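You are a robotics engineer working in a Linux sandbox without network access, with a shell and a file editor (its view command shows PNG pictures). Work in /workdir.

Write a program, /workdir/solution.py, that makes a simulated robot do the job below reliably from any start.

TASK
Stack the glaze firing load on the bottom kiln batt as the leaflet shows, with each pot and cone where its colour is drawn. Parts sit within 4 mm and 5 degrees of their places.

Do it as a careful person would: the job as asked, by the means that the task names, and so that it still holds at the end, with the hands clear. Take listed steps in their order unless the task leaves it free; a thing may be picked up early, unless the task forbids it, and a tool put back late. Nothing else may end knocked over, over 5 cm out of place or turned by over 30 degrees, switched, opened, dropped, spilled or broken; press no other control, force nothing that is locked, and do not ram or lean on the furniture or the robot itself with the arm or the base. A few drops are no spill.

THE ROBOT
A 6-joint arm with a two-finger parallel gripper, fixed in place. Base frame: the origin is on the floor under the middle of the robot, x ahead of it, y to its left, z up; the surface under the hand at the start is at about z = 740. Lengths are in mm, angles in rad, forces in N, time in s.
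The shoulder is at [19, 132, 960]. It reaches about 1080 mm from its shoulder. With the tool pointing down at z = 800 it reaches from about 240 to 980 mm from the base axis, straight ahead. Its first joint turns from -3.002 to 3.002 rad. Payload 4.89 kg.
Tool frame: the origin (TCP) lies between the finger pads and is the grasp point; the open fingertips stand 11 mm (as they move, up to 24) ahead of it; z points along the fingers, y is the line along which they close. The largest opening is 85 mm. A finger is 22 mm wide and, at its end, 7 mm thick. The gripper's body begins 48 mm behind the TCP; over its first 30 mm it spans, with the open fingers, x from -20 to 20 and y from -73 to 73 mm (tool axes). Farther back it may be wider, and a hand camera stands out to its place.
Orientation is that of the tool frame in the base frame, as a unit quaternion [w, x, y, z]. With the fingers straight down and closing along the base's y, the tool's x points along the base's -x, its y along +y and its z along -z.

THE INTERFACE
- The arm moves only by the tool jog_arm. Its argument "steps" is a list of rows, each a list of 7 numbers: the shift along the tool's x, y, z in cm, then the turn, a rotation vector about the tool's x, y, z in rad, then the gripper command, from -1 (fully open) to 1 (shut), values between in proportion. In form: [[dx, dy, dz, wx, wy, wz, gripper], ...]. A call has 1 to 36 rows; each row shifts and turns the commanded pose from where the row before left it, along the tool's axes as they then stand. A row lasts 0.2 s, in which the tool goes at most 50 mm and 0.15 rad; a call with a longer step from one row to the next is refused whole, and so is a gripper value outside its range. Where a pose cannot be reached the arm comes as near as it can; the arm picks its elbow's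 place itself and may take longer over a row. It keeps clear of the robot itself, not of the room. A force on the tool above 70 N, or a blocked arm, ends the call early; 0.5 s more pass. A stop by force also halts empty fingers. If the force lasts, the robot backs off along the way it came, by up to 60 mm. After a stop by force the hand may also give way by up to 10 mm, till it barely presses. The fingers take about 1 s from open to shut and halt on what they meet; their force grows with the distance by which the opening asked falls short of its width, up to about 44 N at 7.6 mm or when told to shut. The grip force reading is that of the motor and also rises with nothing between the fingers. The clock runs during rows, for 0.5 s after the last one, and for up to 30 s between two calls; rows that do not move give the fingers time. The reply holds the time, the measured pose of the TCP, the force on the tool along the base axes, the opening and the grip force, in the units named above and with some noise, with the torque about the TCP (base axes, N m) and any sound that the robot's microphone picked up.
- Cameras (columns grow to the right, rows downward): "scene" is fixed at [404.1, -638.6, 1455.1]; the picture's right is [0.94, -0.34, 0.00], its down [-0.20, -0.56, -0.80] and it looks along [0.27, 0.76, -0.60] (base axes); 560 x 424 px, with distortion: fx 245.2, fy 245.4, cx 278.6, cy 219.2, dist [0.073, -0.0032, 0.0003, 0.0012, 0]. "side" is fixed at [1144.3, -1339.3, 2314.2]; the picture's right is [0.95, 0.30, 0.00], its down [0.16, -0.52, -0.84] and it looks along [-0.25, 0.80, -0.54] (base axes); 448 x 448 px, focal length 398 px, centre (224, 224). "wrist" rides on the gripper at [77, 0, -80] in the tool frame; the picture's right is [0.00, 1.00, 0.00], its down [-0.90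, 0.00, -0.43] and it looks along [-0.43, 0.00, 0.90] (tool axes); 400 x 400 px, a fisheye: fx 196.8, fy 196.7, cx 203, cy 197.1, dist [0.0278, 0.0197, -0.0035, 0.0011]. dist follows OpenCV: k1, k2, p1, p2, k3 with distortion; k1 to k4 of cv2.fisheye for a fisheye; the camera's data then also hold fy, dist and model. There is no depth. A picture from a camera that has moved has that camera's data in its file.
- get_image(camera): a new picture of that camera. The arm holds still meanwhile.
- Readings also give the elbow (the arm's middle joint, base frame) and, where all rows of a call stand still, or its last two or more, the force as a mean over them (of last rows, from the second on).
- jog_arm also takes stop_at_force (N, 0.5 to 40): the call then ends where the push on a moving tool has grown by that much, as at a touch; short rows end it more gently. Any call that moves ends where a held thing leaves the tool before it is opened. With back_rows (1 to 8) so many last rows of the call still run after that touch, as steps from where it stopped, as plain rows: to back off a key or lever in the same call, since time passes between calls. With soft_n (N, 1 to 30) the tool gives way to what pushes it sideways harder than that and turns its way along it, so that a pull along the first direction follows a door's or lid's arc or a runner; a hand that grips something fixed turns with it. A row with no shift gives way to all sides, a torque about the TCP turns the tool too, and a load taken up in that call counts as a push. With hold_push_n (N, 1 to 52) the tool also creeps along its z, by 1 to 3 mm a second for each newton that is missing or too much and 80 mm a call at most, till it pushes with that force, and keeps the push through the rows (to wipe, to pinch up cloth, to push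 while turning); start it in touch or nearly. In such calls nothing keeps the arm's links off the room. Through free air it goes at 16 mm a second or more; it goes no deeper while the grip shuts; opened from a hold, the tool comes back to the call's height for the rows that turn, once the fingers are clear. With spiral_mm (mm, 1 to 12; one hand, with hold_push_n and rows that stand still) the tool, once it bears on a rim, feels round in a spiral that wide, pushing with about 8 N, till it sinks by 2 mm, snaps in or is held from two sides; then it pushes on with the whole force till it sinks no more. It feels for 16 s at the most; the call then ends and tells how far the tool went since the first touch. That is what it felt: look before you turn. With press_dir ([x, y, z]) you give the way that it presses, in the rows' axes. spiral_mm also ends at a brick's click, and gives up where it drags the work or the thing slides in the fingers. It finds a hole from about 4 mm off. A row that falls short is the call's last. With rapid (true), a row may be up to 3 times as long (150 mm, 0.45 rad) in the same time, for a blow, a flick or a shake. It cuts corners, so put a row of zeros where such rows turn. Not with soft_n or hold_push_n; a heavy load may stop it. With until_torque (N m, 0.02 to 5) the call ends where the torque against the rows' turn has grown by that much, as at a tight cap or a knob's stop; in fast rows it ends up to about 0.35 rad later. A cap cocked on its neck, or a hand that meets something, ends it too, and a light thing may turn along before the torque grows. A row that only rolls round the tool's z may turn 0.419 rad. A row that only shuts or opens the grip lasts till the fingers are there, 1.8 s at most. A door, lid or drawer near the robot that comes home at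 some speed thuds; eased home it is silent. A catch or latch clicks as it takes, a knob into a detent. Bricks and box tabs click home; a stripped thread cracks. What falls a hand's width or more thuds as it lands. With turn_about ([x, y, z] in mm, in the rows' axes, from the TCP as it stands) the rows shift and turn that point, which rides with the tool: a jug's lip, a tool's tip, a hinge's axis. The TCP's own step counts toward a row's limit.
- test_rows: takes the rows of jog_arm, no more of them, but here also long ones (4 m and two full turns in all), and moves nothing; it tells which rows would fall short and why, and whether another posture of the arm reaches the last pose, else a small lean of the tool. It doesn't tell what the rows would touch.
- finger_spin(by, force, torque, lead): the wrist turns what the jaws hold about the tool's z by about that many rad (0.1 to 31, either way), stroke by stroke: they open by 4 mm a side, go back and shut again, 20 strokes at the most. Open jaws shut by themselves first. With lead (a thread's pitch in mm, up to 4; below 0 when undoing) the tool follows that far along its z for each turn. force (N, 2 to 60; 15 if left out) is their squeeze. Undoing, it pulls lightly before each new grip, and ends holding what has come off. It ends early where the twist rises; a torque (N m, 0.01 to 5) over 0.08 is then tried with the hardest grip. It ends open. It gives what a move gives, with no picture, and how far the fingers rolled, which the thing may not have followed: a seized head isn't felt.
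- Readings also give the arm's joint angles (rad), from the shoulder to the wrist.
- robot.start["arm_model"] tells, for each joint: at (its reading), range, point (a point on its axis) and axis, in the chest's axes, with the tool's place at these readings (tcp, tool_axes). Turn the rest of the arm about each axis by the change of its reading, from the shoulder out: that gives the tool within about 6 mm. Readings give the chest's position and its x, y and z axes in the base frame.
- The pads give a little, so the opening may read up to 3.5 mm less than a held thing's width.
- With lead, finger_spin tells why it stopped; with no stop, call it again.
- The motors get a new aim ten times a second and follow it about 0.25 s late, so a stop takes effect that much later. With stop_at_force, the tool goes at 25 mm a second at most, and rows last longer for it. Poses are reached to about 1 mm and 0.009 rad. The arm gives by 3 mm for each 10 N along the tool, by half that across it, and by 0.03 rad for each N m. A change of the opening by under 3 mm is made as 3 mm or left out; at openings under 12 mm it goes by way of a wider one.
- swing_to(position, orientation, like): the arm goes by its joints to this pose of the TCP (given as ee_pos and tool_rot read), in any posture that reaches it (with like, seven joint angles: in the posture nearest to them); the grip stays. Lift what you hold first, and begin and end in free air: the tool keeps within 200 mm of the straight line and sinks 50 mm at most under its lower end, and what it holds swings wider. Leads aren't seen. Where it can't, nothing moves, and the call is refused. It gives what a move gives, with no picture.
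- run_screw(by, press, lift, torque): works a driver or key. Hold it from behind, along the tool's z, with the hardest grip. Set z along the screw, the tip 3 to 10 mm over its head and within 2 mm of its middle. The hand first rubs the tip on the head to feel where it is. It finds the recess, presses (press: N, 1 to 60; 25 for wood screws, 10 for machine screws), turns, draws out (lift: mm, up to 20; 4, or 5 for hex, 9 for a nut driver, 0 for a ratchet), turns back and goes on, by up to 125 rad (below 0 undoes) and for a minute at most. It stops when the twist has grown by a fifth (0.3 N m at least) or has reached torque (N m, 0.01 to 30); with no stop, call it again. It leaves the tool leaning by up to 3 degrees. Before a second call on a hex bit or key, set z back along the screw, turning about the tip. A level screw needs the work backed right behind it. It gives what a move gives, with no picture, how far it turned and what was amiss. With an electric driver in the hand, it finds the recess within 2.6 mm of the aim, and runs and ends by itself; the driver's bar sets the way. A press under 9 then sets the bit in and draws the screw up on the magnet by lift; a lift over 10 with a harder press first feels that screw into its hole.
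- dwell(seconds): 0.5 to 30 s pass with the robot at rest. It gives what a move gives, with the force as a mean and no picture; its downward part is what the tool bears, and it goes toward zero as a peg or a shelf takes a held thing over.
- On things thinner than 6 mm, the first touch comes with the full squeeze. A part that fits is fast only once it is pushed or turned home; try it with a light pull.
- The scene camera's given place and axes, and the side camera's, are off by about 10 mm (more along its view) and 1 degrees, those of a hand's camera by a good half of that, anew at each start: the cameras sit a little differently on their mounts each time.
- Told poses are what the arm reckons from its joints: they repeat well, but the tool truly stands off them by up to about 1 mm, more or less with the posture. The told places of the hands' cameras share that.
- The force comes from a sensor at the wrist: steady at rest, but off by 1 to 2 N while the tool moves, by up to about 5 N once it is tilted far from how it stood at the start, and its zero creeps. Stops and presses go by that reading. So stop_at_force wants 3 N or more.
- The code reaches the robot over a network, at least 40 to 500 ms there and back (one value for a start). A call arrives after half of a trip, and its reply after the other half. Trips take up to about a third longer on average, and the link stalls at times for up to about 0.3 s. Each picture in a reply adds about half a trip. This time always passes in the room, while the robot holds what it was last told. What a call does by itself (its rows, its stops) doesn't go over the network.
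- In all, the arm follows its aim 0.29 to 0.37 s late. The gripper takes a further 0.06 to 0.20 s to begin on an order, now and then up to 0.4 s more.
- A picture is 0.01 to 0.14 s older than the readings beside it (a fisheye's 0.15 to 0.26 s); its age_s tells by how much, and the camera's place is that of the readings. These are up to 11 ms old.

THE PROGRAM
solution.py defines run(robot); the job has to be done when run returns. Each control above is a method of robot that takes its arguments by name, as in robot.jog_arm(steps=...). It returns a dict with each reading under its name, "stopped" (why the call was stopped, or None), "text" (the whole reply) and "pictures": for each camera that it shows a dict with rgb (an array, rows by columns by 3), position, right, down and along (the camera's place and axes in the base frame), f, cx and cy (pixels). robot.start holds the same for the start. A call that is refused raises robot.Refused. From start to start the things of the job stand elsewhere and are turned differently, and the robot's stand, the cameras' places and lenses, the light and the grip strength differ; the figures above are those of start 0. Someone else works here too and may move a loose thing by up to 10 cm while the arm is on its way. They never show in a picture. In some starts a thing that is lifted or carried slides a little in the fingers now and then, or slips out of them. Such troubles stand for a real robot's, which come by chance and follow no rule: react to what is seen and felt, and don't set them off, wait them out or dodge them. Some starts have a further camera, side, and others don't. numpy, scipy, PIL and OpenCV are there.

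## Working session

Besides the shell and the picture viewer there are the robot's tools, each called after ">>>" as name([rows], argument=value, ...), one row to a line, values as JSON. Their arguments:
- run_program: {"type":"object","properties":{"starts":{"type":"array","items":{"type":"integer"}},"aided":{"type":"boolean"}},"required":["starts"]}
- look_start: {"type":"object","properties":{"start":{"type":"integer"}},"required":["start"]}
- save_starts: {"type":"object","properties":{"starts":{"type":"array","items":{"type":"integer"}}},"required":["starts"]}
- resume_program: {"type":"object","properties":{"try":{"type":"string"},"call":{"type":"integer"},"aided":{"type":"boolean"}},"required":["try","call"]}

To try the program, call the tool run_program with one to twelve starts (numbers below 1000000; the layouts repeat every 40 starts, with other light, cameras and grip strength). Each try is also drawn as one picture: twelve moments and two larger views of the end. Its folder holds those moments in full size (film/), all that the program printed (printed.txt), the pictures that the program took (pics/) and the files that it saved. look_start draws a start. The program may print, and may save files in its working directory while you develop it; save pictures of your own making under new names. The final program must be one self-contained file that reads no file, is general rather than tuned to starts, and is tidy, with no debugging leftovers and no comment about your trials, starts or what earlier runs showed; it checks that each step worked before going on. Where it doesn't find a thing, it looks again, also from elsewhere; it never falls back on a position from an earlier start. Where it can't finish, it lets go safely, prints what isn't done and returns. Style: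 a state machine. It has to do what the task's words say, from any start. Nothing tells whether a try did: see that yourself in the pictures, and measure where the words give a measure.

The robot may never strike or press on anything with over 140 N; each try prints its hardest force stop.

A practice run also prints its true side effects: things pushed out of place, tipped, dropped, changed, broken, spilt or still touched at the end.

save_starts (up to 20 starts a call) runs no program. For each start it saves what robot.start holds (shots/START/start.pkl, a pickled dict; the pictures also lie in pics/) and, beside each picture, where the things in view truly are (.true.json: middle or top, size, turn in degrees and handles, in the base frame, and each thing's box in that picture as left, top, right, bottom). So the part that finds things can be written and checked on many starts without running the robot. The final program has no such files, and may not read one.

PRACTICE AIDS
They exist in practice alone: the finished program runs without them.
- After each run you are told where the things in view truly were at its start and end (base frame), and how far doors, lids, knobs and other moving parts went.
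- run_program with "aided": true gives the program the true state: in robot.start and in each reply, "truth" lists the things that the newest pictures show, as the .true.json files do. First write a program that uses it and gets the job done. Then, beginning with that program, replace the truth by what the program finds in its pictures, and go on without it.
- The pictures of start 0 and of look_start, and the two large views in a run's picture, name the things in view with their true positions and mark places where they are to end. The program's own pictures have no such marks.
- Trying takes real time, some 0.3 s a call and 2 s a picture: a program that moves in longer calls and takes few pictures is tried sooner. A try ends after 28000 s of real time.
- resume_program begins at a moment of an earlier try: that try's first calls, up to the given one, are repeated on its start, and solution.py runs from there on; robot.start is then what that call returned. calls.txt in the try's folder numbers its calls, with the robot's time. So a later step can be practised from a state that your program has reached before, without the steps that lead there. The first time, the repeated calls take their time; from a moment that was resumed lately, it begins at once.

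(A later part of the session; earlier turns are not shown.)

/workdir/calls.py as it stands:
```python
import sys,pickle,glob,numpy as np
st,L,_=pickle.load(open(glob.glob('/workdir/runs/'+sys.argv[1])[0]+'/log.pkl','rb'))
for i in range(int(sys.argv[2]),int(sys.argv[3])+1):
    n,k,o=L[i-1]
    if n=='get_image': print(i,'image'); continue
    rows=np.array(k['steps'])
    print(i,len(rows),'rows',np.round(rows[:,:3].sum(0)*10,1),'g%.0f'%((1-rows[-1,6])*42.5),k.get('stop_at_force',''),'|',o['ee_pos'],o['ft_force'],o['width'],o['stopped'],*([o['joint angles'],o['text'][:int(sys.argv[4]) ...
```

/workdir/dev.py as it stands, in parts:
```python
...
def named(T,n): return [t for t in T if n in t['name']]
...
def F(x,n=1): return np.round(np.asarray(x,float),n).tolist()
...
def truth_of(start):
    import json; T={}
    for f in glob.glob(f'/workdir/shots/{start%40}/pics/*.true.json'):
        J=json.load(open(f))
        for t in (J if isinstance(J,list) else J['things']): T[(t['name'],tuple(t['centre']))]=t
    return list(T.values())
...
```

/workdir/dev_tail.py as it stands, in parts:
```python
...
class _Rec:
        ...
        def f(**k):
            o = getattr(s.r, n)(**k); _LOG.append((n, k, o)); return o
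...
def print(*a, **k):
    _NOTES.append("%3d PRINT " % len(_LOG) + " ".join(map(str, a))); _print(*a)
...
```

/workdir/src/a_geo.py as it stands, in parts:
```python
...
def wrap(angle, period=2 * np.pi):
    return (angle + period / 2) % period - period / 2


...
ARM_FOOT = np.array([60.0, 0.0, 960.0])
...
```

```bash
cd /workdir && python calls.py 012_start26 226 233 400; python calls.py 012_start36 225 229 400; sed -n 85,135p src/b_shape.py; ls runs/012_start26/film runs/012_start26/pics | head -30
```

```text
226 23 rows [203.4 159.2 158.9] g85  | [949.0, 423.6, 853.2] [1.2, 0.5, 1.1] 85.2 None [0.246, 1.147, 0.0, 0.796, 2.529, 1.318, 2.358] clock: 584.6
ee_pos: [949.0, 423.6, 853.2]
tool_rot: [-0.04, 0.808, 0.5, 0.308]
ft_force: [1.2, 0.5, 1.1]
mean force: [1.24, 0.53, 1.12]
torque: [-0.11, 0.21, 0.04]
width: 85.2
finger_force: 0.2
joint angles: [0.246, 1.147, 0.0, 0.796, 2.529, 1.318, 2.358]
elbow: [434.0, 101.0, 1135.0]
joints allow a turn about the tool's z of: [0.698, -5.411]
chest position: [0.0, -0.1, 960.0]
chest axes: [[1.0, 
227 image
228 4 rows [-5.1 -2.4  8. ] g84  | [949.3, 424.5, 843.4] [1.3, 0.8, 1.8] 85.2 None [0.246, 1.159, 0.0, 0.801, 2.553, 1.312, 2.36] clock: 586.6
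ee_pos: [949.3, 424.5, 843.4]
tool_rot: [-0.042, 0.808, 0.498, 0.312]
ft_force: [1.3, 0.8, 1.8]
torque: [-0.18, 0.27, 0.02]
width: 85.2
finger_force: 0.1
joint angles: [0.246, 1.159, 0.0, 0.801, 2.553, 1.312, 2.36]
elbow: [436.0, 100.9, 1130.0]
joints allow a turn about the tool's z of: [0.698, -5.411]
chest position: [0.0, -0.1, 960.0]
chest axes: [[1.0, 0.0, 0.0], [0.0, 1.0, 0.0], [
229 13 rows [-33.2 -14.4  47.9] g84 6.0 | [948.7, 423.4, 784.0] [1.3, 1.0, 1.6] 85.2 None [0.241, 1.237, 0.0, 0.799, 2.623, 1.3, 2.353] clock: 589.9
ee_pos: [948.7, 423.4, 784.0]
tool_rot: [-0.046, 0.807, 0.501, 0.311]
ft_force: [1.3, 1.0, 1.6]
torque: [-0.19, 0.26, 0.02]
width: 85.2
finger_force: 0.1
joint angles: [0.241, 1.237, 0.0, 0.799, 2.623, 1.3, 2.353]
elbow: [448.0, 103.1, 1098.9]
joints allow a turn about the tool's z of: [0.698, -5.411]
chest position: [0.0, -0.1, 960.0]
chest axes: [[1.0, 0.0, 0.0], [0.0, 1.0, 0.0], [0
230 2 rows [0. 0. 0.] g21  | [948.5, 423.3, 783.9] [0.6, 0.9, 3.1] 20.7 None [0.243, 1.237, 0.0, 0.798, 2.616, 1.302, 2.351] clock: 592.1
ee_pos: [948.5, 423.3, 783.9]
tool_rot: [-0.047, 0.807, 0.502, 0.308]
ft_force: [0.6, 0.9, 3.1]
mean force: [0.84, 0.97, 2.8]
torque: [-0.13, 0.25, 0.03]
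width: 20.7
finger_force: 0.3
joint angles: [0.243, 1.237, 0.0, 0.798, 2.616, 1.302, 2.351]
elbow: [448.0, 103.1, 1098.9]
joints allow a turn about the tool's z of: [0.698, -5.411]
chest position: [-0.1, -0.1, 960.0]
chest axes: [[1.
231 2 rows [0. 0. 0.] g84  | [947.9, 423.0, 783.2] [1.3, 1.2, 1.4] 83.6 None [0.243, 1.236, 0.0, 0.801, 2.623, 1.306, 2.349] clock: 594.1
ee_pos: [947.9, 423.0, 783.2]
tool_rot: [-0.044, 0.806, 0.502, 0.309]
ft_force: [1.3, 1.2, 1.4]
mean force: [1.22, 1.11, 1.62]
torque: [-0.2, 0.25, 0.0]
width: 83.6
finger_force: 0.1
joint angles: [0.243, 1.236, 0.0, 0.801, 2.623, 1.306, 2.349]
elbow: [448.0, 103.1, 1098.9]
joints allow a turn about the tool's z of: [0.698, -5.411]
chest position: [0.0, -0.1, 960.0]
chest axes: [[1.0,
232 5 rows [ 38.   16.8 -56.3] g84  | [948.3, 423.3, 853.7] [1.1, 0.9, 0.7] 83.6 None [0.243, 1.143, 0.0, 0.801, 2.529, 1.306, 2.349] clock: 595.8
ee_pos: [948.3, 423.3, 853.7]
tool_rot: [-0.044, 0.806, 0.502, 0.309]
ft_force: [1.1, 0.9, 0.7]
torque: [-0.14, 0.2, 0.0]
width: 83.6
finger_force: 0.0
joint angles: [0.243, 1.143, 0.0, 0.801, 2.529, 1.306, 2.349]
elbow: [433.7, 100.0, 1135.9]
joints allow a turn about the tool's z of: [0.698, -5.411]
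chest position: [0.0, -0.1, 960.0]
chest axes: [[1.0, 0.0, 0.0], [0.0, 1.0, 0.0], [0
233 7 rows [ -2.4 -20.3 -56.3] g85  | [905.1, 414.0, 893.8] [1.3, 0.8, 0.9] 83.6 None [0.293, 0.984, 0.0, 0.97, 2.503, 1.494, 2.407] clock: 598.1
ee_pos: [905.1, 414.0, 893.8]
tool_rot: [0.023, 0.833, 0.482, 0.271]
ft_force: [1.3, 0.8, 0.9]
mean force: [1.14, 0.6, 1.02]
torque: [-0.11, 0.23, -0.02]
width: 83.6
finger_force: 0.2
joint angles: [0.293, 0.984, 0.0, 0.97, 2.503, 1.494, 2.407]
elbow: [397.0, 108.9, 1195.1]
joints allow a turn about the tool's z of: [0.524, -5.411]
chest position: [0.0, -0.1, 960.0]
chest axes: [[1.0,
225 image
226 4 rows [-4.9  0.7  8.7] g81  | [979.2, 307.0, 842.4] [-0.8, -0.5, 0.3] 81.2 None [0.197, 1.173, 0.0, 0.667, 2.271, 1.623, -2.726] clock: 597.8
ee_pos: [979.2, 307.0, 842.4]
tool_rot: [-0.039, 0.97, -0.113, 0.212]
ft_force: [-0.8, -0.5, 0.3]
torque: [0.06, -0.1, 0.03]
width: 81.2
finger_force: 0.1
joint angles: [0.197, 1.173, 0.0, 0.667, 2.271, 1.623, -2.726]
elbow: [442.9, 84.0, 1124.9]
joints allow a turn about the tool's z of: [5.76, -0.349]
chest position: [0.1, -0.0, 959.8]
chest axes: [[1.0, 0.0, 0.0], [0.0, 1.0, 0.0], 
227 13 rows [-24.5   7.7  53.8] g81 6.0 | [978.3, 306.2, 783.0] [0.4, -0.8, -0.6] 81.2 None [0.199, 1.239, 0.0, 0.691, 2.36, 1.634, -2.721] clock: 601.2
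ee_pos: [978.3, 306.2, 783.0]
tool_rot: [-0.036, 0.97, -0.115, 0.213]
ft_force: [0.4, -0.8, -0.6]
torque: [0.09, -0.01, 0.06]
width: 81.2
finger_force: 0.0
joint angles: [0.199, 1.239, 0.0, 0.691, 2.36, 1.634, -2.721]
elbow: [453.1, 85.9, 1098.0]
joints allow a turn about the tool's z of: [5.76, -0.349]
chest position: [0.1, -0.0, 959.8]
chest axes: [[1.0, 0.0, 0.0], [0.0, 1.0, 0.0], 
228 2 rows [0. 0. 0.] g21  | [978.8, 306.2, 789.2] [-0.3, -1.2, 0.2] 20.8 stopped in row 1: the held thing left the tool; the commanded pose is now the measured one [0.199, 1.229, 0.0, 0.696, 2.365, 1.634, -2.719] clock: 603.2
ee_pos: [978.8, 306.2, 789.2]
tool_rot: [-0.037, 0.969, -0.116, 0.216]
ft_force: [-0.3, -1.2, 0.2]
mean force: [-0.31, -1.3, 3.37]
torque: [0.1, -0.02, 0.04]
width: 20.8
finger_force: 0.2
joint angles: [0.199, 1.229, 0.0, 0.696, 2.365, 1.634, -2.719]
elbow: [451.0, 86.0, 1102.0]
joints allow a turn about the tool's z of: [5.76, -0.349]
chest position: [0.1, -0.0, 959.8]
chest axes: [[
229 2 rows [0. 0. 0.] g81  | [979.0, 306.3, 788.8] [-1.1, 0.1, 0.1] 81.5 None [0.199, 1.23, 0.0, 0.695, 2.363, 1.634, -2.719] clock: 605.4
ee_pos: [979.0, 306.3, 788.8]
tool_rot: [-0.037, 0.969, -0.115, 0.216]
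ft_force: [-1.1, 0.1, 0.1]
mean force: [-0.77, -0.32, 0.1]
torque: [-0.02, -0.14, 0.0]
width: 81.5
finger_force: 0.1
joint angles: [0.199, 1.23, 0.0, 0.695, 2.363, 1.634, -2.719]
elbow: [451.0, 86.0, 1102.0]
joints allow a turn about the tool's z of: [5.76, -0.349]
chest position: [0.1, -0.0, 959.8]
chest axes: [[1
        hidden = np.zeros(len(points), bool)
        for planes in self.planes:
            start = points @ planes[:, :3].T + planes[:, 3] - swell
            slope = (eye - points) @ planes[:, :3].T + 1e-9
            t = -start / slope
            hidden |= np.where(slope < 0, t, 0).max(1, initial=0) < np.where(slope > 0, t, 1).min(1, initial=1)
        return hidden

    def contour(self, eye):
        """The edge points seen from the eye, their tangents, outward directions and kinds."""
        sight = eye - self.points
        front_a, front_b = (self.normals_a * sight).sum(1) > 0, (self.normals_b * sight).sum(1) > 0
        outline = (front_a != front_b) & self.folds
        keep = np.nonzero(outline | (front_a & front_b & (self.kinds != OUTLINE)))[0]
        if len(self.planes) > 1:
            keep = keep[~self.hides(self.points[keep], eye)]
        return (self.points[keep], self.tangents[keep], (self.normals_a + self.normals_b)[keep],
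                np.where(outline[keep], OUTLINE, self.kinds[keep]))


class Body:
    """A shape at a pose, with how far a fit may move it and how well the last fit went."""

    sunk = -np.inf

    def __init__(self, shape, pose, give=None, colour=None):
        self.shape, self.pose, self.give, self.colour = shape, pose, give, colour
        self.support = self.match = 0.0
        self.seen = 0

    @property
    def centre(self):
        return self.pose.to_world(self.shape.middle)

    @property
    def bottom(self):
        return self.pose.p[2] + (self.shape.corners @ self.pose.R[2]).min()

    @property
    def top(self):
        return self.pose.p[2] + (self.shape.corners @ self.pose.R[2]).max()

    def gap(self, points):
        return self.shape.gap(self.pose.to_local(points))

    def beside(self, point):
        """How far a point lies outside the footprint of a level slab (negative inside)."""
        return (np.abs(self.pose.to_local(point)) - self.shape.corners.max(0))[:2].max()

    def hides(self, points, eye, swell=-0.3):
        return self.shape.hides(self.pose.to_local(points), self.pose.to_local(eye), swell)
runs/012_start26/film:
00_0s.png
01_29s.png
02_78s.png
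03_110s.png
04_182s.png
05_233s.png
06_326s.png
07_405s.png
08_501s.png
09_631s.png
10_919s.png
11_1025s.png

runs/012_start26/pics:
000_scene.json
000_scene.png
000_side.json
000_side.png
000_wrist.json
000_wrist.png
004_wrist.json
004_wrist.png
006_wrist.json
006_wrist.png
009_wrist.json
009_wrist.png
012_wrist.json
012_wrist.png
014_wrist.json
```

```bash
cd /workdir && python snaps.py 012_start26 227 n1; cat snaps.py; cat dev.py
```

```text
import sys,pickle,cv2,numpy as np,glob
r=glob.glob('/workdir/runs/'+sys.argv[1])[0]
_,L,S=pickle.load(open(r+'/log.pkl','rb'))
S={n:b for n,b in S}
crop=None; n=3; names=[]
for a in sys.argv[2:]:
    if a.startswith('c'): crop=list(map(int,a[1:].split(',')))
    elif a.startswith('n'): n=int(a[1:])
    else: names.append(int(a))
ims=[]
for k in names:
    if 's%03d'%k in S: im=cv2.imdecode(S['s%03d'%k],1)
    else: im=cv2.resize(np.asarray(L[k-1][2]['pictures']['wrist']['rgb'])[:,:,::-1].astype(np.uint8),None,fx=2,fy=2,interpolation=cv2.INTER_CUBIC)
    if crop: im=im[2*crop[1]:2*crop[3],2*crop[0]:2*crop[2]].copy()
    cv2.putText(im,str(k),(5,20),0,.7,(255,255,0),2); ims.append(im)
while len(ims)%n: ims.append(ims[0]*0)
cv2.imwrite('v/a.png',np.vstack([np.hstack(ims[i:i+n]) for i in range(0,len(ims),n)]))
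import sys,pickle,glob,os,time; sys.path.insert(0,'/workdir/src')
import importlib
for f in sorted(glob.glob('/workdir/src/[a-j]_*.py')):
    globals().update(vars(importlib.import_module(os.path.basename(f)[:-3])))
np.set_printoptions(suppress=True,linewidth=200)
def load(path):
    L=pickle.load(open(path+'/log.pkl','rb'))
    s=L[0]['state']; cam=Camera(L[0]['pictures']['wrist'],Pose(rotation_of(s['tool_rot']),s['ee_pos']))
    V=[];T={}
    for l in L:
        v=View(l['pictures']['wrist'],cam,l['state']['width']); v.tag=l.get('tag'); v.truth=l.get('truth',[]); V.append(v)
        for t in l.get('truth',[]): T[(t['name'],tuple(t['centre']))]=t
    return cam,V,list(T.values())
def named(T,n): return [t for t in T if n in t['name']]
def tpose(t): return flat_pose(*t['centre'][:2],t['foot_top_z'][0],np.radians(t['yaw']))
def overlay(v,bodies,zoom=3,centre=None,half=None,others=()):
    im=cv2.resize(v.rgb.astype(np.uint8)[:,:,::-1],None,fx=zoom,fy=zoom,interpolation=cv2.INTER_CUBIC).copy()
    m=cv2.resize(v.clear.astype(np.float32),None,fx=zoom,fy=zoom); cs,_=cv2.findContours((m>.5).astype(np.uint8),cv2.RETR_LIST,cv2.CHAIN_APPROX_NONE); cv2.drawContours(im,cs,-1,(255,255,0),1)
    for b in bodies:
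        _,px,_,k=visible_contour(b,v,[o for o in [*bodies,*others] if o is not b])
        for p,kk in zip((px+.5)*zoom-.5,k): cv2.circle(im,tuple((p*16).round().astype(int)),12,[(0,0,255),(255,0,255),(0,200,0)][kk],-1,cv2.LINE_AA,4)
    if centre is not None:
        c=((v.pixels(np.asarray(centre,float))+.5)*zoom).astype(int); h=int(half*zoom)
        im=cv2.copyMakeBorder(im,2000,2000,2000,2000,cv2.BORDER_CONSTANT)[c[1]-h+2000:c[1]+h+2000,c[0]-h+2000:c[0]+h+2000]
    return im
def sheet(ims,n,name='v/a.png'):
    ims=list(ims)
    while len(ims)%n: ims.append(np.zeros_like(ims[0]))
    cv2.imwrite(name,np.vstack([np.hstack(ims[i:i+n]) for i in range(0,len(ims),n)]))
RUNS=sorted(glob.glob('/workdir/runs/007_*'))+sorted(glob.glob('/workdir/runs/006_*'))
def calibrated(r):
    cam,V,T=load(r)
    b=Body(BATT,tpose(named(T,'batt')[0]),LEVEL); s=Body(SHELF,tpose(named(T,'shelf')[0]),LEVEL*[1,1,100,1,1,1])
    fit([b,s],V,(10,8,6,4,3,2,1.5,1.5),camera=cam); cam.calibrated=True
    for v in V: v.forget()
    return cam,V,T,b,s

def setup(r):
    cam,V,T=load(r); O=[v for v in V if v.tag=='over']
    P=find_plates(O,cam); cam.calibrated=True
    for v in V: v.forget()
    fit(P,V,(3,2,1.5,1.5),camera=cam)
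    L=find_leaflet(O,P)
    return cam,V,T,P,L
def F(x,n=1): return np.round(np.asarray(x,float),n).tolist()
KINDS={k.name:k for k in(BATTS,SHELVES,SETTERS,POTS,PROPS,HOLDERS,CONES)}
def dataset(name):
    r=glob.glob('/workdir/runs/'+name)[0]; st,L,*rest=pickle.load(open(r+'/log.pkl','rb'))
    D=pickle.load(open(r+'/set.pkl','rb')) if os.path.exists(r+'/set.pkl') else rest[1]
    cam=Camera(st['pictures']['wrist'],Pose(rotation_of(st['tool_rot']),st['ee_pos'])); cam.told_mount=Pose(*D['mount']); cam.correct(D['error']); cam.calibrated=True
    leaflet=Body(LEAFLET,Pose(*D['leaflet']),LEVEL,'white'); V=[]
    for k in D['looks']:
        o=L[k['call']-1][2]; v=View(o['pictures']['wrist'],cam,k['width']); v.call,v.state,v.truth=k['call'],k['state'],o.get('truth',[]); v.parts=[]; v.part=None; v.leaflet=leaflet
        for n,c,p,held,placed,mine in k['parts']:
            q=Part(KINDS[n],c,Pose(*p)); q.held,q.placed=held,placed; v.parts.append(q)
            if mine: v.part=q
        v.goal=k['goal'] and Pose(*k['goal']); V.append(v)
    return cam,V
def of(v,kind): return next(p for p in v.parts if p.kind is kind)
def rest(v,p): return [q for q in v.parts if q is not p]+[v.leaflet]
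import builtins
def _f(x):
    if isinstance(x, Pose): return "<%.1f %.1f %.1f y%.0f t%.0f>" % (*x.p, np.degrees(x.yaw), np.degrees(x.tilt))
    if isinstance(x, (float, np.floating)): return "%.2f" % x
    if isinstance(x, np.ndarray): return "[" + " ".join(_f(v) for v in x) + "]"
    if isinstance(x, (tuple, list)): return "(" + " ".join(_f(v) for v in x) + ")"
    return str(x)
builtins.note=lambda *a: os.environ.get('LOUD') and print(*map(_f,a),flush=True)
def truth_of(start):
    import json; T={}
    for f in glob.glob(f'/workdir/shots/{start%40}/pics/*.true.json'):
        J=json.load(open(f))
        for t in (J if isinstance(J,list) else J['things']): T[(t['name'],tuple(t['centre']))]=t
    return list(T.values())
def from_pics(name,first=0,last=10**9,widths=85):
    import json
    V=[];cam=None
    for f in sorted(glob.glob(f'/workdir/runs/{name}/pics/*_wrist.json')):
        J=json.load(open(f)); J['rgb']=cv2.imread(f[:-4]+'png')[:,:,::-1]; n=int(os.path.basename(f)[:3])
        if cam is None: cam=Camera(J,Pose(rotation_of([0,0,1,0]),np.array(J['position'])-rotation_of([0,0,1,0])@[77,0,-80]))
        elif first<=n<=last: V.append(View(J,cam,widths))
    return cam,V
from functools import lru_cache
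@lru_cache(None)
def rundata(name):
    r='/workdir/runs/'+name; st,L,_=pickle.load(open(r+'/log.pkl','rb')); return st,L,pickle.load(open(r+'/states.pkl','rb'))
def bench_at(name,call,state=None):
    st,L,S=rundata(name); c,n,D=[s for s in S if s[0]<=call and state in(None,s[1])][-1]
    B=Bench([],Body(LEAFLET,Pose(*D['leaflet']),LEVEL,'white')); B.places=places_for(['blue','yellow','teal','pink','green'],['red','white','grey']); B.mine=None
    B.boards=[Body(BOARD,Pose(*p),LEVEL,'board') for p in D['boards']]; B.fixtures=[Body(RACK if r else BATTENS,Pose(*p)) for r,p in D['fixtures']]
    for k,col,p,held,i,mine,standing in D['parts']:
        q=Part(KINDS[k],col,Pose(*p),STANDING if standing else LOOSE); q.held=held; B.parts.append(q)
        if i is not None: B.places[i].part=q
        if mine: B.mine=q
    for pl in B.places:
        if pl.part: pl.seat=B.only(pl.base).pose.inv()@pl.part.pose
    cam=Camera(st['pictures']['wrist'],Pose(rotation_of(st['tool_rot']),st['ee_pos'])); cam.told_mount=Pose(*D['mount']); cam.correct(D['error']); cam.calibrated=True; cam.cast=D['cast']
    B.cam,B.name,B.D=cam,name,D
    return B
def views_at(B,a,b):
    L=rundata(B.name)[1]; V=[]
    for i in range(a,b+1):
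        if L[i-1][0]=='get_image':
            w=next(L[j][2]['width'] for j in range(i-2,-1,-1) if L[j][0]!='get_image'); v=View(L[i-1][2]['pictures']['wrist'],B.cam,w); v.call=i; v.truth=L[i-1][2].get('truth',[]); V.append(v)
    return V
def true_at(name,call,what):
    return [(t['name'],t['centre'],t['yaw'],t['tilt']) for t in rundata(name)[1][call-1][2].get('truth',[]) if what in t['name']]
```

```bash
cd /workdir && cat t_feas.py; cat src/j_bench.py; grep -n "def hand_pieces" -B8 -A22 src/*.py | cut -d- -f3- | cut -c1-150
```

```text
from dev import *
from lay import truth
def layout(s):
    T=truth(s); batt=Part(BATTS,'white',tpose(named(T,'batt')[0])); sh=Part(SHELVES,'white',tpose(named(T,'shelf')[0]))
    lp={0:(561,62,88),32:(584,71,88.6),2:(591,123,87),4:(563,-23,89.5),5:(561,99,91.3),9:(556,129,80.3),21:(557,176,84.8),15:(612,58,87.6),18:(366,476,146.8),13:(856,29,-87)}.get(s)
    if lp is None: lp=(sh.pose.p[0]-150,sh.pose.p[1]-330,88)
    L=Body(LEAFLET,Pose(rot_z(np.radians(lp[2]))@rot([LEAFLET_SLOPE,0,0]),[lp[0],lp[1],743.5]))
    P={}
    for t in T:
        for k in(SETTERS,POTS,PROPS,HOLDERS,CONES):
            if t['name'].split()[-1]==k.name:
                R=rot_z(np.radians(t['yaw']))
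                if t['tilt']>50: R=R@rot([0,np.radians(t['tilt']),0])
                c=np.array(t['centre'],float); p=c-R@k.shape.middle
                if t['tilt']<3: p[2]=t['foot_top_z'][0]
                P.setdefault(k,[]).append(Part(k,t['name'].split()[0],Pose(R,p))); P[k][-1].t=t['tilt']
    c=P.get(CONES,[])
    if len(c)==2: c.append(Part(CONES,'grey',Pose(c[0].pose.R,(c[0].pose.p+c[1].pose.p)/2))); c[-1].t=0
    return batt,sh,L,P
if __name__=='__main__':
  for s in map(int,sys.argv[1:]):
    t0=time.time(); batt,sh,L,P=layout(s); sh.t=0
    B=batt.pose; S=B@flat_pose(0,0,12+PROP_HEIGHT); H=S@flat_pose(*HOLDER_SPOT,8)
    pots={p.colour:p for p in P[POTS]}; cones={p.colour:p for p in P[CONES]}
    jobs=[(p,B@flat_pose(*x,12)) for p,x in zip(P[SETTERS],SETTER_SPOTS)]+[(pots.get(c),B@flat_pose(*x,17)) for c,x in zip(['blue','yellow','teal'],SETTER_SPOTS)]+[(p,B@flat_pose(*x,12)) for p,x in zip(P[PROPS],STUD_SPOTS)]+[(sh,S)]+[(pots.get(c),S@flat_pose(*x,8)) for c,x in zip(['pink','green'],SHELF_POT_SPOTS)]+[(P[HOLDERS][0],H)]+[(cones.get(c),H@flat_pose(*x,4)) for c,x in zip(['red','white','grey'],CONE_SPOTS)]
    allb=[batt,sh,L]+sum(P.values(),[]); o=[]
    for p,g in jobs:
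        if p is None: continue
        cost,grip,tool=plan_move(p,g,[b for b in allb if b is not p])
        r=np.linalg.norm((p.centre-ARM_FOOT)[:2]); az=np.arctan2(p.centre[1],p.centre[0]-60)
        if cost>3: o.append(f"{p.kind.name}:{cost:.1f}(r{r:.0f},t{p.t}"+(f",yaw{np.degrees(wrap(p.pose.yaw-az,np.pi)):.0f}" if p.kind is HOLDERS else '')+(f",w{grip.sort[0]},l{np.degrees(grip.sort[1]):.0f},s{np.degrees(grip.slant):.0f},c{np.degrees(np.arcsin(tool.R[2,1])):.0f})" if grip else ')'))
        p.pose=g
    print(s,round(time.time()-t0),'batt r',round(np.linalg.norm((B.p-ARM_FOOT)[:2])),*o,flush=True)
from i_arm import *
# ---------------------------------------------------------------- what is known of the bench

KIT = ([(BATTS, "white", 1), (SHELVES, "white", 1)] + [(POTS, colour, 1) for colour in POT_COLOURS]
       + [(HOLDERS, "terracotta", 1), (SETTERS, "white", 3), (PROPS, "white", 3)]
       + [(CONES, colour, 1) for colour in ("red", "white", "grey")])
SHELF_STEP, DONE = 5, 9
STANDING = np.array([8, 8, 0.02, 1e-4, 1e-4, 0.2])
STEADY = np.array([1.0, 1.0, 0.02, 1e-4, 1e-4, 0.006])
NEARLY = np.array([8, 8, 0.5, 0.02, 0.02, 0.2])
CLOSE_SHIFT, MOST_SHIFT, MOST_TURN = 2.0, 3.3, np.radians(4.0)


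class Place:
    """Where a part of the load belongs, on the base that bears it; it sinks so far into or over that."""

    def __init__(self, step, kind, colour, base, spot, height, sinks=0.0):
        self.step, self.kind, self.colour, self.base = step, kind, colour, base
        self.offset, self.sinks = flat_pose(*spot, height), sinks
        self.part, self.seat, self.tries = None, None, 0

    def __str__(self):
        return f"step {self.step}: {self.colour} {self.kind.name} at {self.offset.p[:2].tolist()} on the {self.base.name}"

    @property
    def tolerance(self):
        """How far off its part may be seen; the more often it was set, the more is put down to the seeing."""
        return min(CLOSE_SHIFT + 0.4 * self.tries, MOST_SHIFT)

    def takes(self, part):
        return part.kind is self.kind and part.colour == self.colour

    def rests_on(self, other):
        return self.base is other.kind or (self.kind is POTS and other.kind is SETTERS and self.base is BATTS
                                           and np.allclose(self.offset.p[:2], other.offset.p[:2]))


def places_for(pots, cones):
    """The leaflet's steps, given the colours that it shows."""
    return ([Place(2, SETTERS, "white", BATTS, spot, BATT_THICK) for spot in SETTER_SPOTS]
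            + [Place(3, POTS, colour, BATTS, spot, BATT_THICK + SETTER_FLOOR, 6) for colour, spot in zip(pots, SETTER_SPOTS)]
            + [Place(4, PROPS, "white", BATTS, spot, BATT_THICK, 9) for spot in STUD_SPOTS]
            + [Place(SHELF_STEP, SHELVES, "white", BATTS, (0, 0), BATT_THICK + PROP_HEIGHT, 7.5)]
            + [Place(6, POTS, colour, SHELVES, spot, SHELF_THICK) for colour, spot in zip(pots[3:], SHELF_POT_SPOTS)]
            + [Place(7, HOLDERS, "terracotta", SHELVES, HOLDER_SPOT, SHELF_THICK)]
            + [Place(8, CONES, colour, HOLDERS, spot, HOLDER_FLOOR, 12) for colour, spot in zip(cones, CONE_SPOTS)])


def stood_at(kind, pose, goal):
    """The pose at the goal that a part of this kind gets to with the least turning."""
    upright = Pose(rot(unit(np.cross(pose.R[:, 2], goal.R[:, 2])) * angle_between(pose.R[:, 2], goal.R[:, 2])) @ pose.R)
    turn = (goal.inv() @ upright).yaw
    return goal @ flat_pose(0, 0, 0, turn if kind.period == ROUND else turn - wrap(turn, kind.period))


def sits_at(part, goal, tolerance):
    """Whether a part and its hollows are at their goal. Its hole and the pads set a cone better than it is seen."""
    proper, spots = stood_at(part.kind, part.pose, goal), [(0, 0, 0), *HOLLOWS.get(part.shape, (None, []))[1]]
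    shift = np.linalg.norm(part.pose.to_world(spots) - proper.to_world(spots), axis=1).max()
    return max(shift / tolerance, apart(part.pose, proper)[1] / MOST_TURN) < (2.25 if part.kind is CONES else 1)


def stands_near(part, goal):
    """Whether a part can be slid to its goal."""
    shift, turn = apart(part.pose, stood_at(part.kind, part.pose, goal))
    return part.give is STANDING and abs(part.pose.p[2] - goal.p[2]) < 2 and shift < 15 and turn < 0.3


def standing_give(part):
    return STANDING if part.give is STANDING else NEARLY


class Bench:
    """The things found so far, and the places of the load."""

    def __init__(self, plates, leaflet):
        self.parts, self.leaflet, self.boards, self.fixtures, self.places = list(plates), leaflet, [], [], []
        self.area, self.empty_spots = flat_pose(*leaflet.pose.p[:2], 0, leaflet.pose.yaw), []

    # ---- what is where

    def only(self, kind):
        return next(part for part in self.parts if part.kind is kind)

    def plates(self):
        return [part for part in self.parts if part.kind in (BATTS, SHELVES)]

    def things(self, but=None):
        """What may stand in the way of a look."""
        return [body for body in [self.leaflet, *self.parts] if body is not but]

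    def obstacles(self, but=None):
        return self.things(but) + self.boards + self.fixtures

    def place_of(self, part):
        return next((place for place in self.places if place.part is part), None)

    def loose(self):
        return [part for part in self.parts if part.kind is not BATTS and not part.held and not self.place_of(part)]

    def open_places(self):
        """The empty places of the first step that isn't done."""
        empty = [place for place in self.places if not place.part]
        return [place for place in empty if place.step == empty[0].step]

    def lacking(self):
        counts = [(kind, colour, count - sum(part.kind is kind and part.colour == colour for part in self.parts))
                  for kind, colour, count in KIT]
        return [entry for entry in counts if entry[2] > 0]

    def goal(self, place):
        """Where a place lies. The shelf goes by where the props stand; its load makes up half of the shelf's error."""
        base = self.only(place.base)
        props = [other.seat.p - other.offset.p for other in self.places if other.kind is PROPS and other.part]
        if place.kind is SHELVES and props:
            return base.pose @ place.offset.shifted(np.mean(props, axis=0) * LEVEL_PART)
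        below = self.place_of(base) if place.base is SHELVES else None
        if below:
            error = (below.offset @ place.offset).p - (below.seat @ place.offset).p
            return base.pose @ place.offset.shifted(error / 2 * LEVEL_PART)
        return base.pose @ place.offset

    def floors(self, point, margin):
        """The heights that a loose part within a margin of a point may stand at."""
        plates = [plate for plate in self.plates() if plate.beside(point) < margin]
        covered = any(slab.beside(point) < -margin for slab in plates + self.boards)
        boarded = len(self.boards) < 2 or any(board.beside(point) < margin for board in self.boards)
        return [TABLE_Z] * (not covered) + [BOARD_Z] * boarded + [plate.top for plate in plates]

    def blockers(self, part, goal):
        """The loose parts that lie on a part or take up the room at its goal."""
        others = [(other, other.pose.to_world(other.shape.skin)) for other in self.loose()
                  if other is not part and not (rides_on(other, part) and stands_near(part, goal))]
        column = [Body(part.shape, goal.shifted(rise * UP)) for rise in (30, 0, -25, -50)]
        return [other for other, skin in others
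                if (other.bottom > part.bottom + 2 and part.gap(skin).min() < 1.5)
                or any(body.gap(skin).min() < 2 for body in column)]

    # ---- keeping the record

    def fill(self, place, part):
        goal = self.goal(place)
        part.pose = part.pose @ flat_pose(0, 0, 0, goal.yaw - stood_at(part.kind, part.pose, goal).yaw)
        place.part, place.seat = part, self.only(place.base).pose.inv() @ part.pose

    def vacate(self, place):
        """The place's part, and all that it bears, count as loose again."""
        place.part = None
        for other in self.places:
            if other.part and other.rests_on(place):
                self.vacate(other)

    def shift(self, part, pose):
        """Note a part's new pose; what it bears goes along."""
        for other in self.loose():
            if rides_on(other, part):
                other.pose = pose @ part.pose.inv() @ other.pose
        part.pose = pose
        for place in self.places:
            if place.part and place.base is part.kind:
                self.shift(place.part, pose @ place.seat)

    def forget(self, part):
        """The part's whereabouts are no longer known."""
        for place in self.places:
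            if place.part is part or (place.part and place.base is part.kind):
                self.vacate(place)
        self.parts.remove(part)

    def add_rack(self):
        """The rack shows by the row of cones that it holds."""
        feet = np.array([part.pose.p for part in self.loose() if part.kind is CONES and part.pose.tilt < 0.2])
        if len(feet) == 3:
            _, spreads, directions = np.linalg.svd(feet[:, :2] - feet[:, :2].mean(0))
            if spreads[1] < 5:
                self.fixtures.append(Body(RACK, flat_pose(*feet.mean(0)[:2], BOARD_Z, np.arctan2(*directions[0, ::-1]))))

    # ---- bringing the record up to date with new views

    def track(self, base, views):
        """Fit a part that bears others anew. Returns whether it is still about where it was."""
        seen = settle(base.copy(give=STANDING if base.kind is HOLDERS else STEADY), views, self.things(base))
        note("track", base.kind.name, base.pose.inv() @ seen.pose, seen.support, seen.seen)  #dev
        if seen.seen > 40 and seen.support > 0.33:
            self.shift(base, seen.pose)
        return seen.seen <= 40 or seen.support > 0.33

    def review(self, views):
        """Fit the batt and its load anew; a part that is off its place counts as loose. Returns whether all showed."""
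        plain, shelved = True, any(place.part for place in self.places if place.kind is SHELVES)
        if not self.track(self.only(BATTS), views):
            self.forget(self.only(BATTS))
            return False
        for place in self.places:
            if place.part and not (shelved and place.step < SHELF_STEP):
                part, goal = place.part, self.goal(place)
                seen = settle(part.copy(give=STANDING), views, self.things(part))
                note("review", place, goal.inv() @ seen.pose, seen.support, seen.seen)  #dev
                if seen.seen > 60 and seen.support > 0.28 and sits_at(seen, goal, place.tolerance + 0.3):
                    self.shift(part, seen.pose)
                    self.fill(place, part)
                elif seen.seen > 60:
                    self.shift(part, seen.pose if seen.support > SURE else part.pose)
                    self.vacate(place)
                    plain &= seen.support > SURE
        return plain

    def recheck(self, views, point, radius):
        """Fit the loose parts round a point anew. Those that don't show plainly are forgotten and returned."""
        doubtful = []
        for part in self.loose():
            near = nearest_views(views, part.centre, 4, self.things())
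            if near and np.linalg.norm((part.centre - point)[:2]) < radius:
                seen = polish(part.copy(give=LOOSE), near, self.things(part))
                note("recheck", part.colour, part.kind.name, seen.pose, seen.score, seen.seen)  #dev
                if seen.seen > 50:
                    self.forget(part)
                    seen.views = near
                    if seen.score > SURE and self.best_of([seen], 1):
                        self.add(seen)
                    else:
                        doubtful.append(seen)
        return doubtful

    def add(self, part):
        """Note a part that was found; it is put exactly on its floor, should that fit."""
        options, views, part.views = [part], part.views, []
        for rest, floor in product(part.kind.rests, self.floors(part.centre, 15) + self.seats(part)):
            pose = rest.like(part.pose, floor)
            if abs(pose.tilt - part.pose.tilt) < 0.25 and abs(pose.p[2] - part.pose.p[2]) < 7:
                options.append(refine(part.copy(pose, STANDING), views, self.things()))
        self.parts.append(max(options, key=lambda one: one.score * (0.85 if one is part else 1)))
        note("found", part.colour, part.kind.name, self.parts[-1].pose, self.parts[-1].score, self.parts[-1].give is STANDING)  #dev

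    def seats(self, part):
        """The heights of the seats for this sort of part that lie close to it."""
        bases = {other.kind for other in self.parts}
        goals = [self.goal(place).p for place in self.places if place.kind is part.kind and place.base in bases]
        on_battens = [SHELF_REST_Z] * (part.kind is SHELVES)
        return [goal[2] for goal in goals if np.linalg.norm((goal - part.pose.p)[:2]) < 5] + on_battens

    def best_of(self, candidates, count):
        """The surest candidates that rest on something and have their space to themselves.

        Those near a spot where the fingers shut on nothing have to be all the surer.
        """
        chosen = []
        for part in sorted(candidates, key=lambda one: -one.rank):
            doubt = 1.5 ** sum(np.linalg.norm(part.centre - spot) < 100 for spot in self.empty_spots)
            if part.score > FOUND * doubt and part.bottom > TABLE_Z - 6 and not any(
                    overlap(part, other) for other in self.things() + chosen):
                if part.bottom < BOARD_Z + 6 or min(Room(self.obstacles()).gaps(part)) < 6:
                    chosen.append(part)
        return chosen[:count]

    def search(self, volume, kind, colour, count, doubtful):
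        """Up to count parts of a kind and colour: by their colour and, for small white ones, by their outline."""
        known, floors = self.things(), self.floors(volume.frame.p, volume.xs[-1]) + [SHELF_REST_Z] * (kind is SHELVES)
        candidates = fit_guesses(volume.guesses(kind, colour, known, floors, count + 2), kind, colour, volume.views, known)
        candidates += [part for part in doubtful if part.kind is kind and part.colour == colour]
        sure = sum(part.score > SURE for part in self.best_of(candidates, count))
        if sure < count and colour == "white" and kind not in (BATTS, SHELVES):
            tiles = [Pose(tile.R, [*tile.p[:2], floor])
                     for tile in volume.tiles(colour, [body for body in known if body not in self.plates()])
                     for floor in self.floors(tile.p, TILE / 2)]
            guesses = outline_guesses(volume.views, tiles, kind, known, count + 4)
            candidates += fit_guesses(guesses, kind, colour, volume.views, known)
            note("outline", kind.name, len(tiles), *[(round(s, 2), p[0]) for s, p in guesses[:4]])  #dev
        note("candidates", colour, kind.name, *[(p.pose, p.support, p.match) for p in candidates if p.score > 0.18])  #dev
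        return self.best_of(candidates, count)

    def scan(self, views, frame, size):
        """Check the loose parts on a stretch of the bench, and search it for those that are lacking."""
        doubtful = self.recheck(views, frame.p, max(size) / 2)
        heights = np.arange(TABLE_Z + 5.5, max(self.floors(frame.p, max(size) / 2)) + 63, 9)
        volume = Volume(views, frame, size, 4, heights)
        for kind, colour, count in self.lacking():
            cones, found = [part for part in self.loose() if part.kind is CONES], []
            if kind is CONES and cones and max(size) > 600:
                around = Volume(views, flat_pose(*cones[0].centre[:2], 0), (280, 280), 4, heights)
                found = self.search(around, kind, colour, count, doubtful)
            for part in found or self.search(volume, kind, colour, count, doubtful):
                self.add(part)

    # ---- room to put a part aside

    def free_spots(self, part):
        """Level spots on the boards or beside them with room for a part and the hand, the best first."""
        room, spots = Room(self.things(part) + self.fixtures), []
        for point in self.area.to_world([(x, y, 0) for x in range(-480, 481, 20) for y in range(-380, -59, 20)]):
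            edge = min((board.beside(point) for board in self.boards), default=np.inf)
            point[2] = BOARD_Z if edge < 0 else TABLE_Z
            clearance, reach = room.tree.query(point + 15 * UP)[0], np.linalg.norm((point - ARM_FOOT)[:2])
            under_plate = any(plate.beside(point) < 0 for plate in self.plates())
            if part.shape.radius < min(abs(edge), clearance - 12) and edge < 100 and 550 < reach < 880 and not under_plate:
                spots.append((abs(reach - 720) / 5 - min(clearance, 110.0) + 30 * (edge > 0), point))
        chosen = []
        for _, point in sorted(spots, key=cost_of):
            if all(np.linalg.norm(point - other) > 70 for other in chosen):
                chosen.append(point)
        return chosen[:3]

    def resting_poses(self, part):
        """Ways to put a part aside: upright, or else on its side with its top towards the robot."""
        upright, lying = [], []
        for point in self.free_spots(part):
            out = np.arctan2(*(point - ARM_FOOT)[1::-1])
            upright += [flat_pose(*point, out + turn) for turn in np.arange(0, part.kind.period + 0.01, 0.53)]
            if part.kind in (POTS, PROPS, CONES, HOLDERS) and part.pose.tilt > 0.7:
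                rest = part.kind.rests[1]
                for turn in (0.0, 0.9, -0.9):
                    lying.append(rest.pose(out + np.pi + turn - np.arctan2(rest.R[1, 2], rest.R[0, 2])).shifted(point))
        return upright + lying
# ---------------------------------------------------------------- the hand and its camera


def fingertip(opening):
    """How far the fingertips stand ahead of the TCP."""
    return -33.0 + np.sqrt(57.5 ** 2 - (opening / 2 - 5.7) ** 2)


src/d_view.py:54:def hand_pieces(opening):
    """The gripper as convex pieces in the tool frame."""
    tip, face = fingertip(opening), opening / 2
    right = [box(-11, 11, face, face + 8, tip - 38, tip),
             np.vstack([box(-11, 11, face + 2, face + 8, tip - 57, tip - 16),
                        box(-14, 14, face + 8, face + 31, tip - 57, tip - 44)]),
             np.vstack([box(-20, 20, face + 1, face + 14, tip - 51, tip - 38), box(-20, 20, 6, 20, -84, -70)]),
             np.vstack([box(-14, 14, face + 18, face + 31, tip - 57, tip - 45),
                        box(-14, 14, 30, 50 + 0.22 * opening, -95, -66)])]
    palm = np.vstack([box(-20, 20, -22, 22, -52, -50), turned((40, -68), (42, -95), count=12)])
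    return right + [piece * [1, -1, 1] for piece in right] + [palm]


def rotation_of(quaternion):
    w, x, y, z = quaternion
    return Rotation.from_quat([x, y, z, w]).as_matrix()


def told_place(picture):
    axes = np.column_stack([picture["right"], picture["down"], picture["along"]])
    u, _, vt = np.linalg.svd(axes)
    return Pose(u @ vt, picture["position"])
```

```bash
cd /workdir && export OMP_NUM_THREADS=1 OPENBLAS_NUM_THREADS=1 && cat lay.py | head -20; python - <<'E'
from dev import *
for s in range(40):
    T=truth_of(s); f=lambda n:[(F(t['centre'][:2],0),t['yaw']) for t in named(T,n)]
    h=named(T,'holder')[0]; c=np.array(h['centre'][:2])-ARM_FOOT[:2]
    print(s,'L',f('leaflet'),'H',f('holder'),'r',round(np.linalg.norm(c)),'rel',round(np.degrees(wrap(np.radians(h['yaw'])-np.arctan2(c[1],c[0]),np.pi))),'S',f('shelf'),len(named(T,'board')))
E
grep -h "plates" runs/012_*/notes.txt | cut -c1-150
```

```text
import json,pickle,glob,sys,os
import numpy as np
def truth(s):
    th={}
    for f in sorted(glob.glob(f'shots/{s}/pics/*.true.json')):
        for t in json.load(open(f))['things']:
            th[(t['name'],tuple(t['centre']))]=t
    return list(th.values())
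if __name__=='__main__':
  for s in map(int,sys.argv[1:]):
    st=pickle.load(open(f'shots/{s}/start.pkl','rb'))
    print('START',s,st['ee_pos'],'scene',st['pictures']['scene']['position'],st['pictures']['scene']['rgb'].shape, st['pictures']['wrist']['rgb'].shape, st['pictures']['wrist']['f'],st['pictures']['wrist'].get('model'), st['chest position'])
    for t in sorted(truth(s),key=lambda t:t['name']):
        print('   ',t['name'],[int(c) for c in t['centre']],[int(c) for c in t['size']],int(t['yaw']),t['tilt'],[int(c) for c in t['foot_top_z']])
0 L [] H [([919.0, 353.0], 55.0)] r 929 rel 33 S [([709.0, 337.0], 89.0)] 0
1 L [] H [([949.0, 345.0], -123.0)] r 954 rel 36 S [([708.0, 410.0], 91.0)] 0
2 L [] H [([928.0, 429.0], -33.0)] r 968 rel -59 S [([705.0, 518.0], 93.0)] 0
3 L [] H [([919.0, 410.0], -70.0)] r 952 rel 84 S [([705.0, 415.0], 90.0)] 0
4 L [] H [([927.0, 263.0], -111.0)] r 906 rel 52 S [([727.0, 330.0], 82.0)] 0
5 L [] H [([943.0, 454.0], -163.0)] r 993 rel -10 S [([715.0, 409.0], 83.0)] 0
6 L [] H [([948.0, 280.0], -6.0)] r 931 rel -24 S [([726.0, 405.0], 89.0)] 0
7 L [] H [([932.0, 190.0], 55.0)] r 892 rel 43 S [([704.0, 274.0], 92.0)] 0
8 L [] H [([995.0, 427.0], -163.0)] r 1028 rel -8 S [([769.0, 429.0], 87.0)] 0
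9 L [] H [([928.0, 519.0], -100.0)] r 1011 rel 49 S [([710.0, 434.0], 95.0)] 0
10 L [] H [([934.0, 418.0], -102.0)] r 969 rel 52 S [([727.0, 478.0], 87.0)] 0
11 L [] H [([919.0, 446.0], -63.0)] r 968 rel 90 S [([702.0, 373.0], 91.0)] 0
12 L [] H [([947.0, 351.0], 72.0)] r 954 rel 50 S [([717.0, 399.0], 90.0)] 0
13 L [] H [([498.0, -95.0], 67.0)] r 448 rel 79 S [([715.0, -214.0], -88.0)] 0
14 L [] H [([945.0, 328.0], -11.0)] r 944 rel -31 S [([720.0, 340.0], 92.0)] 0
15 L [] H [([1001.0, 314.0], 79.0)] r 992 rel 61 S [([777.0, 309.0], 94.0)] 0
16 L [] H [([922.0, 436.0], 21.0)] r 966 rel -6 S [([707.0, 359.0], 86.0)] 0
17 L [] H [([942.0, 369.0], 29.0)] r 956 rel 6 S [([739.0, 431.0], 87.0)] 0
18 L [] H [([440.0, 948.0], 16.0)] r 1021 rel -52 S [([316.0, 749.0], 137.0)] 0
19 L [] H [([950.0, 297.0], 132.0)] r 938 rel -66 S [([715.0, 414.0], 91.0)] 0
20 L [] H [([941.0, 165.0], 64.0)] r 896 rel 53 S [([776.0, 270.0], 80.0)] 0
21 L [] H [([938.0, 509.0], -76.0)] r 1015 rel 74 S [([724.0, 421.0], 100.0)] 0
22 L [] H [([928.0, 210.0], -88.0)] r 893 rel 78 S [([738.0, 299.0], 89.0)] 0
23 L [] H [([966.0, 426.0], 53.0)] r 1001 rel 28 S [([757.0, 396.0], 85.0)] 0
24 L [] H [([929.0, 363.0], 131.0)] r 942 rel -72 S [([723.0, 289.0], 87.0)] 0
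25 L [] H [([940.0, 481.0], -102.0)] r 1003 rel 49 S [([714.0, 467.0], 86.0)] 0
26 L [] H [([960.0, 425.0], 106.0)] r 995 rel 81 S [([770.0, 333.0], 92.0)] 0
27 L [] H [([928.0, 192.0], -120.0)] r 889 rel 48 S [([712.0, 294.0], 87.0)] 0
28 L [] H [([943.0, 368.0], 71.0)] r 957 rel 48 S [([733.0, 328.0], 91.0)] 0
29 L [] H [([923.0, 523.0], -151.0)] r 1009 rel -2 S [([717.0, 435.0], 89.0)] 0
30 L [] H [([934.0, 309.0], -146.0)] r 927 rel 15 S [([715.0, 330.0], 90.0)] 0
31 L [] H [([943.0, 183.0], 5.0)] r 902 rel -7 S [([718.0, 301.0], 87.0)] 0
32 L [] H [([927.0, 302.0], 180.0)] r 918 rel -19 S [([715.0, 435.0], 90.0)] 0
33 L [] H [([928.0, 403.0], -121.0)] r 957 rel 34 S [([715.0, 330.0], 90.0)] 0
34 L [] H [([896.0, 485.0], 42.0)] r 966 rel 12 S [([711.0, 436.0], 96.0)] 0
35 L [] H [([933.0, 355.0], -56.0)] r 942 rel -78 S [([748.0, 397.0], 90.0)] 0
36 L [] H [([984.0, 310.0], -59.0)] r 975 rel -78 S [([783.0, 377.0], 92.0)] 0
37 L [] H [([980.0, 332.0], 8.0)] r 978 rel -12 S [([756.0, 341.0], 87.0)] 0
38 L [] H [([957.0, 318.0], 89.0)] r 952 rel 69 S [([785.0, 302.0], 94.0)] 0
39 L [] H [([923.0, 332.0], 161.0)] r 925 rel -40 S [([731.0, 380.0], 83.0)] 0
 13   51 plates <644.7 58.4 740.0 y-91.1 t0.0> <715.7 -213.6 769.8 y-87.7 t0.0> <857.5 28.6 743.5 y-87.1 t60.0> 0.79 0.78 0.54
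 21   91 plates <644.7 58.2 740.0 y-91.1 t0.0> <715.6 -213.8 769.3 y-87.7 t0.0> <857.3 28.7 743.6 y-87.2 t60.0> 0.79 0.74 [7.78 -7.54 -1.61 0.55 0.81 
 13   48 plates <909.9 40.7 740.0 y98.1 t0.0> <777.4 309.2 769.8 y93.7 t0.0> <613.5 58.5 743.5 y87.5 t60.0> 0.65 0.73 0.44
 21   76 plates <909.5 40.3 740.0 y98.1 t0.0> <777.5 309.0 769.5 y93.6 t0.0> <613.6 58.7 743.5 y87.6 t60.0> 0.72 0.73 [0.03 -0.34 -0.93 -0.57 0.49 -0.
 13   50 plates <806.0 135.2 740.0 y179.7 t0.0> <723.5 420.7 769.3 y100.5 t0.0> <557.3 176.1 743.5 y84.8 t60.0> 0.74 0.70 0.45
 21   87 plates <805.8 135.1 740.0 y179.6 t0.0> <723.4 420.6 769.6 y100.4 t0.0> <557.3 176.3 743.5 y84.8 t60.0> 0.77 0.71 [-5.67 0.47 -9.04 0.36 0.40 
 13   50 plates <869.2 74.9 740.0 y160.6 t0.0> <769.8 332.4 769.6 y92.2 t0.0> <602.4 54.6 743.5 y98.7 t60.0> 0.44 0.56 0.48
 21   87 plates <869.3 75.4 740.0 y160.5 t0.0> <769.7 332.6 769.3 y92.4 t0.0> <602.5 54.5 743.6 y98.8 t60.0> 0.62 0.61 [-2.99 -0.71 -9.18 0.07 0.37 0.
 13   49 plates <765.8 110.2 740.0 y93.0 t0.0> <706.0 415.3 769.7 y89.9 t0.0> <591.9 88.2 743.6 y87.8 t60.0> 0.80 0.77 0.50
 21   86 plates <765.6 110.3 740.0 y93.1 t0.0> <705.8 415.4 769.7 y89.9 t0.0> <592.0 88.4 743.6 y87.9 t60.0> 0.83 0.78 [-1.03 -3.11 -9.32 -0.60 0.31 0
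 13   49 plates <774.7 98.0 740.0 y-89.7 t0.0> <780.9 377.6 769.3 y91.7 t0.0> <635.4 103.0 743.5 y83.7 t60.0> 0.75 0.71 0.41
 21   82 plates <774.8 98.0 740.0 y-89.7 t0.0> <781.0 377.6 769.1 y91.7 t0.0> <635.6 103.0 743.6 y83.7 t60.0> 0.78 0.72 [-5.01 -3.24 -3.68 0.04 0.04 -
 13   49 plates <860.5 143.2 740.0 y170.8 t0.0> <714.8 408.1 769.9 y83.1 t0.0> <561.9 96.7 743.6 y91.3 t60.0> 0.78 0.73 0.47
 21   84 plates <860.4 143.4 740.0 y170.9 t0.0> <714.5 408.4 769.7 y83.1 t0.0> <562.0 96.7 743.6 y91.4 t60.0> 0.80 0.74 [-0.45 -2.72 -10.03 -0.28 -0.3
 13   54 plates <849.8 178.8 740.0 y175.0 t0.0> <710.1 433.4 769.8 y94.8 t0.0> <554.3 127.9 743.5 y80.2 t60.0> 0.79 0.74 0.48
 21   91 plates <849.3 178.5 740.0 y175.0 t0.0> <710.0 433.3 769.2 y94.7 t0.0> <554.5 128.1 743.5 y80.3 t60.0> 0.80 0.76 [-0.18 2.40 -1.27 -0.24 0.17 
```

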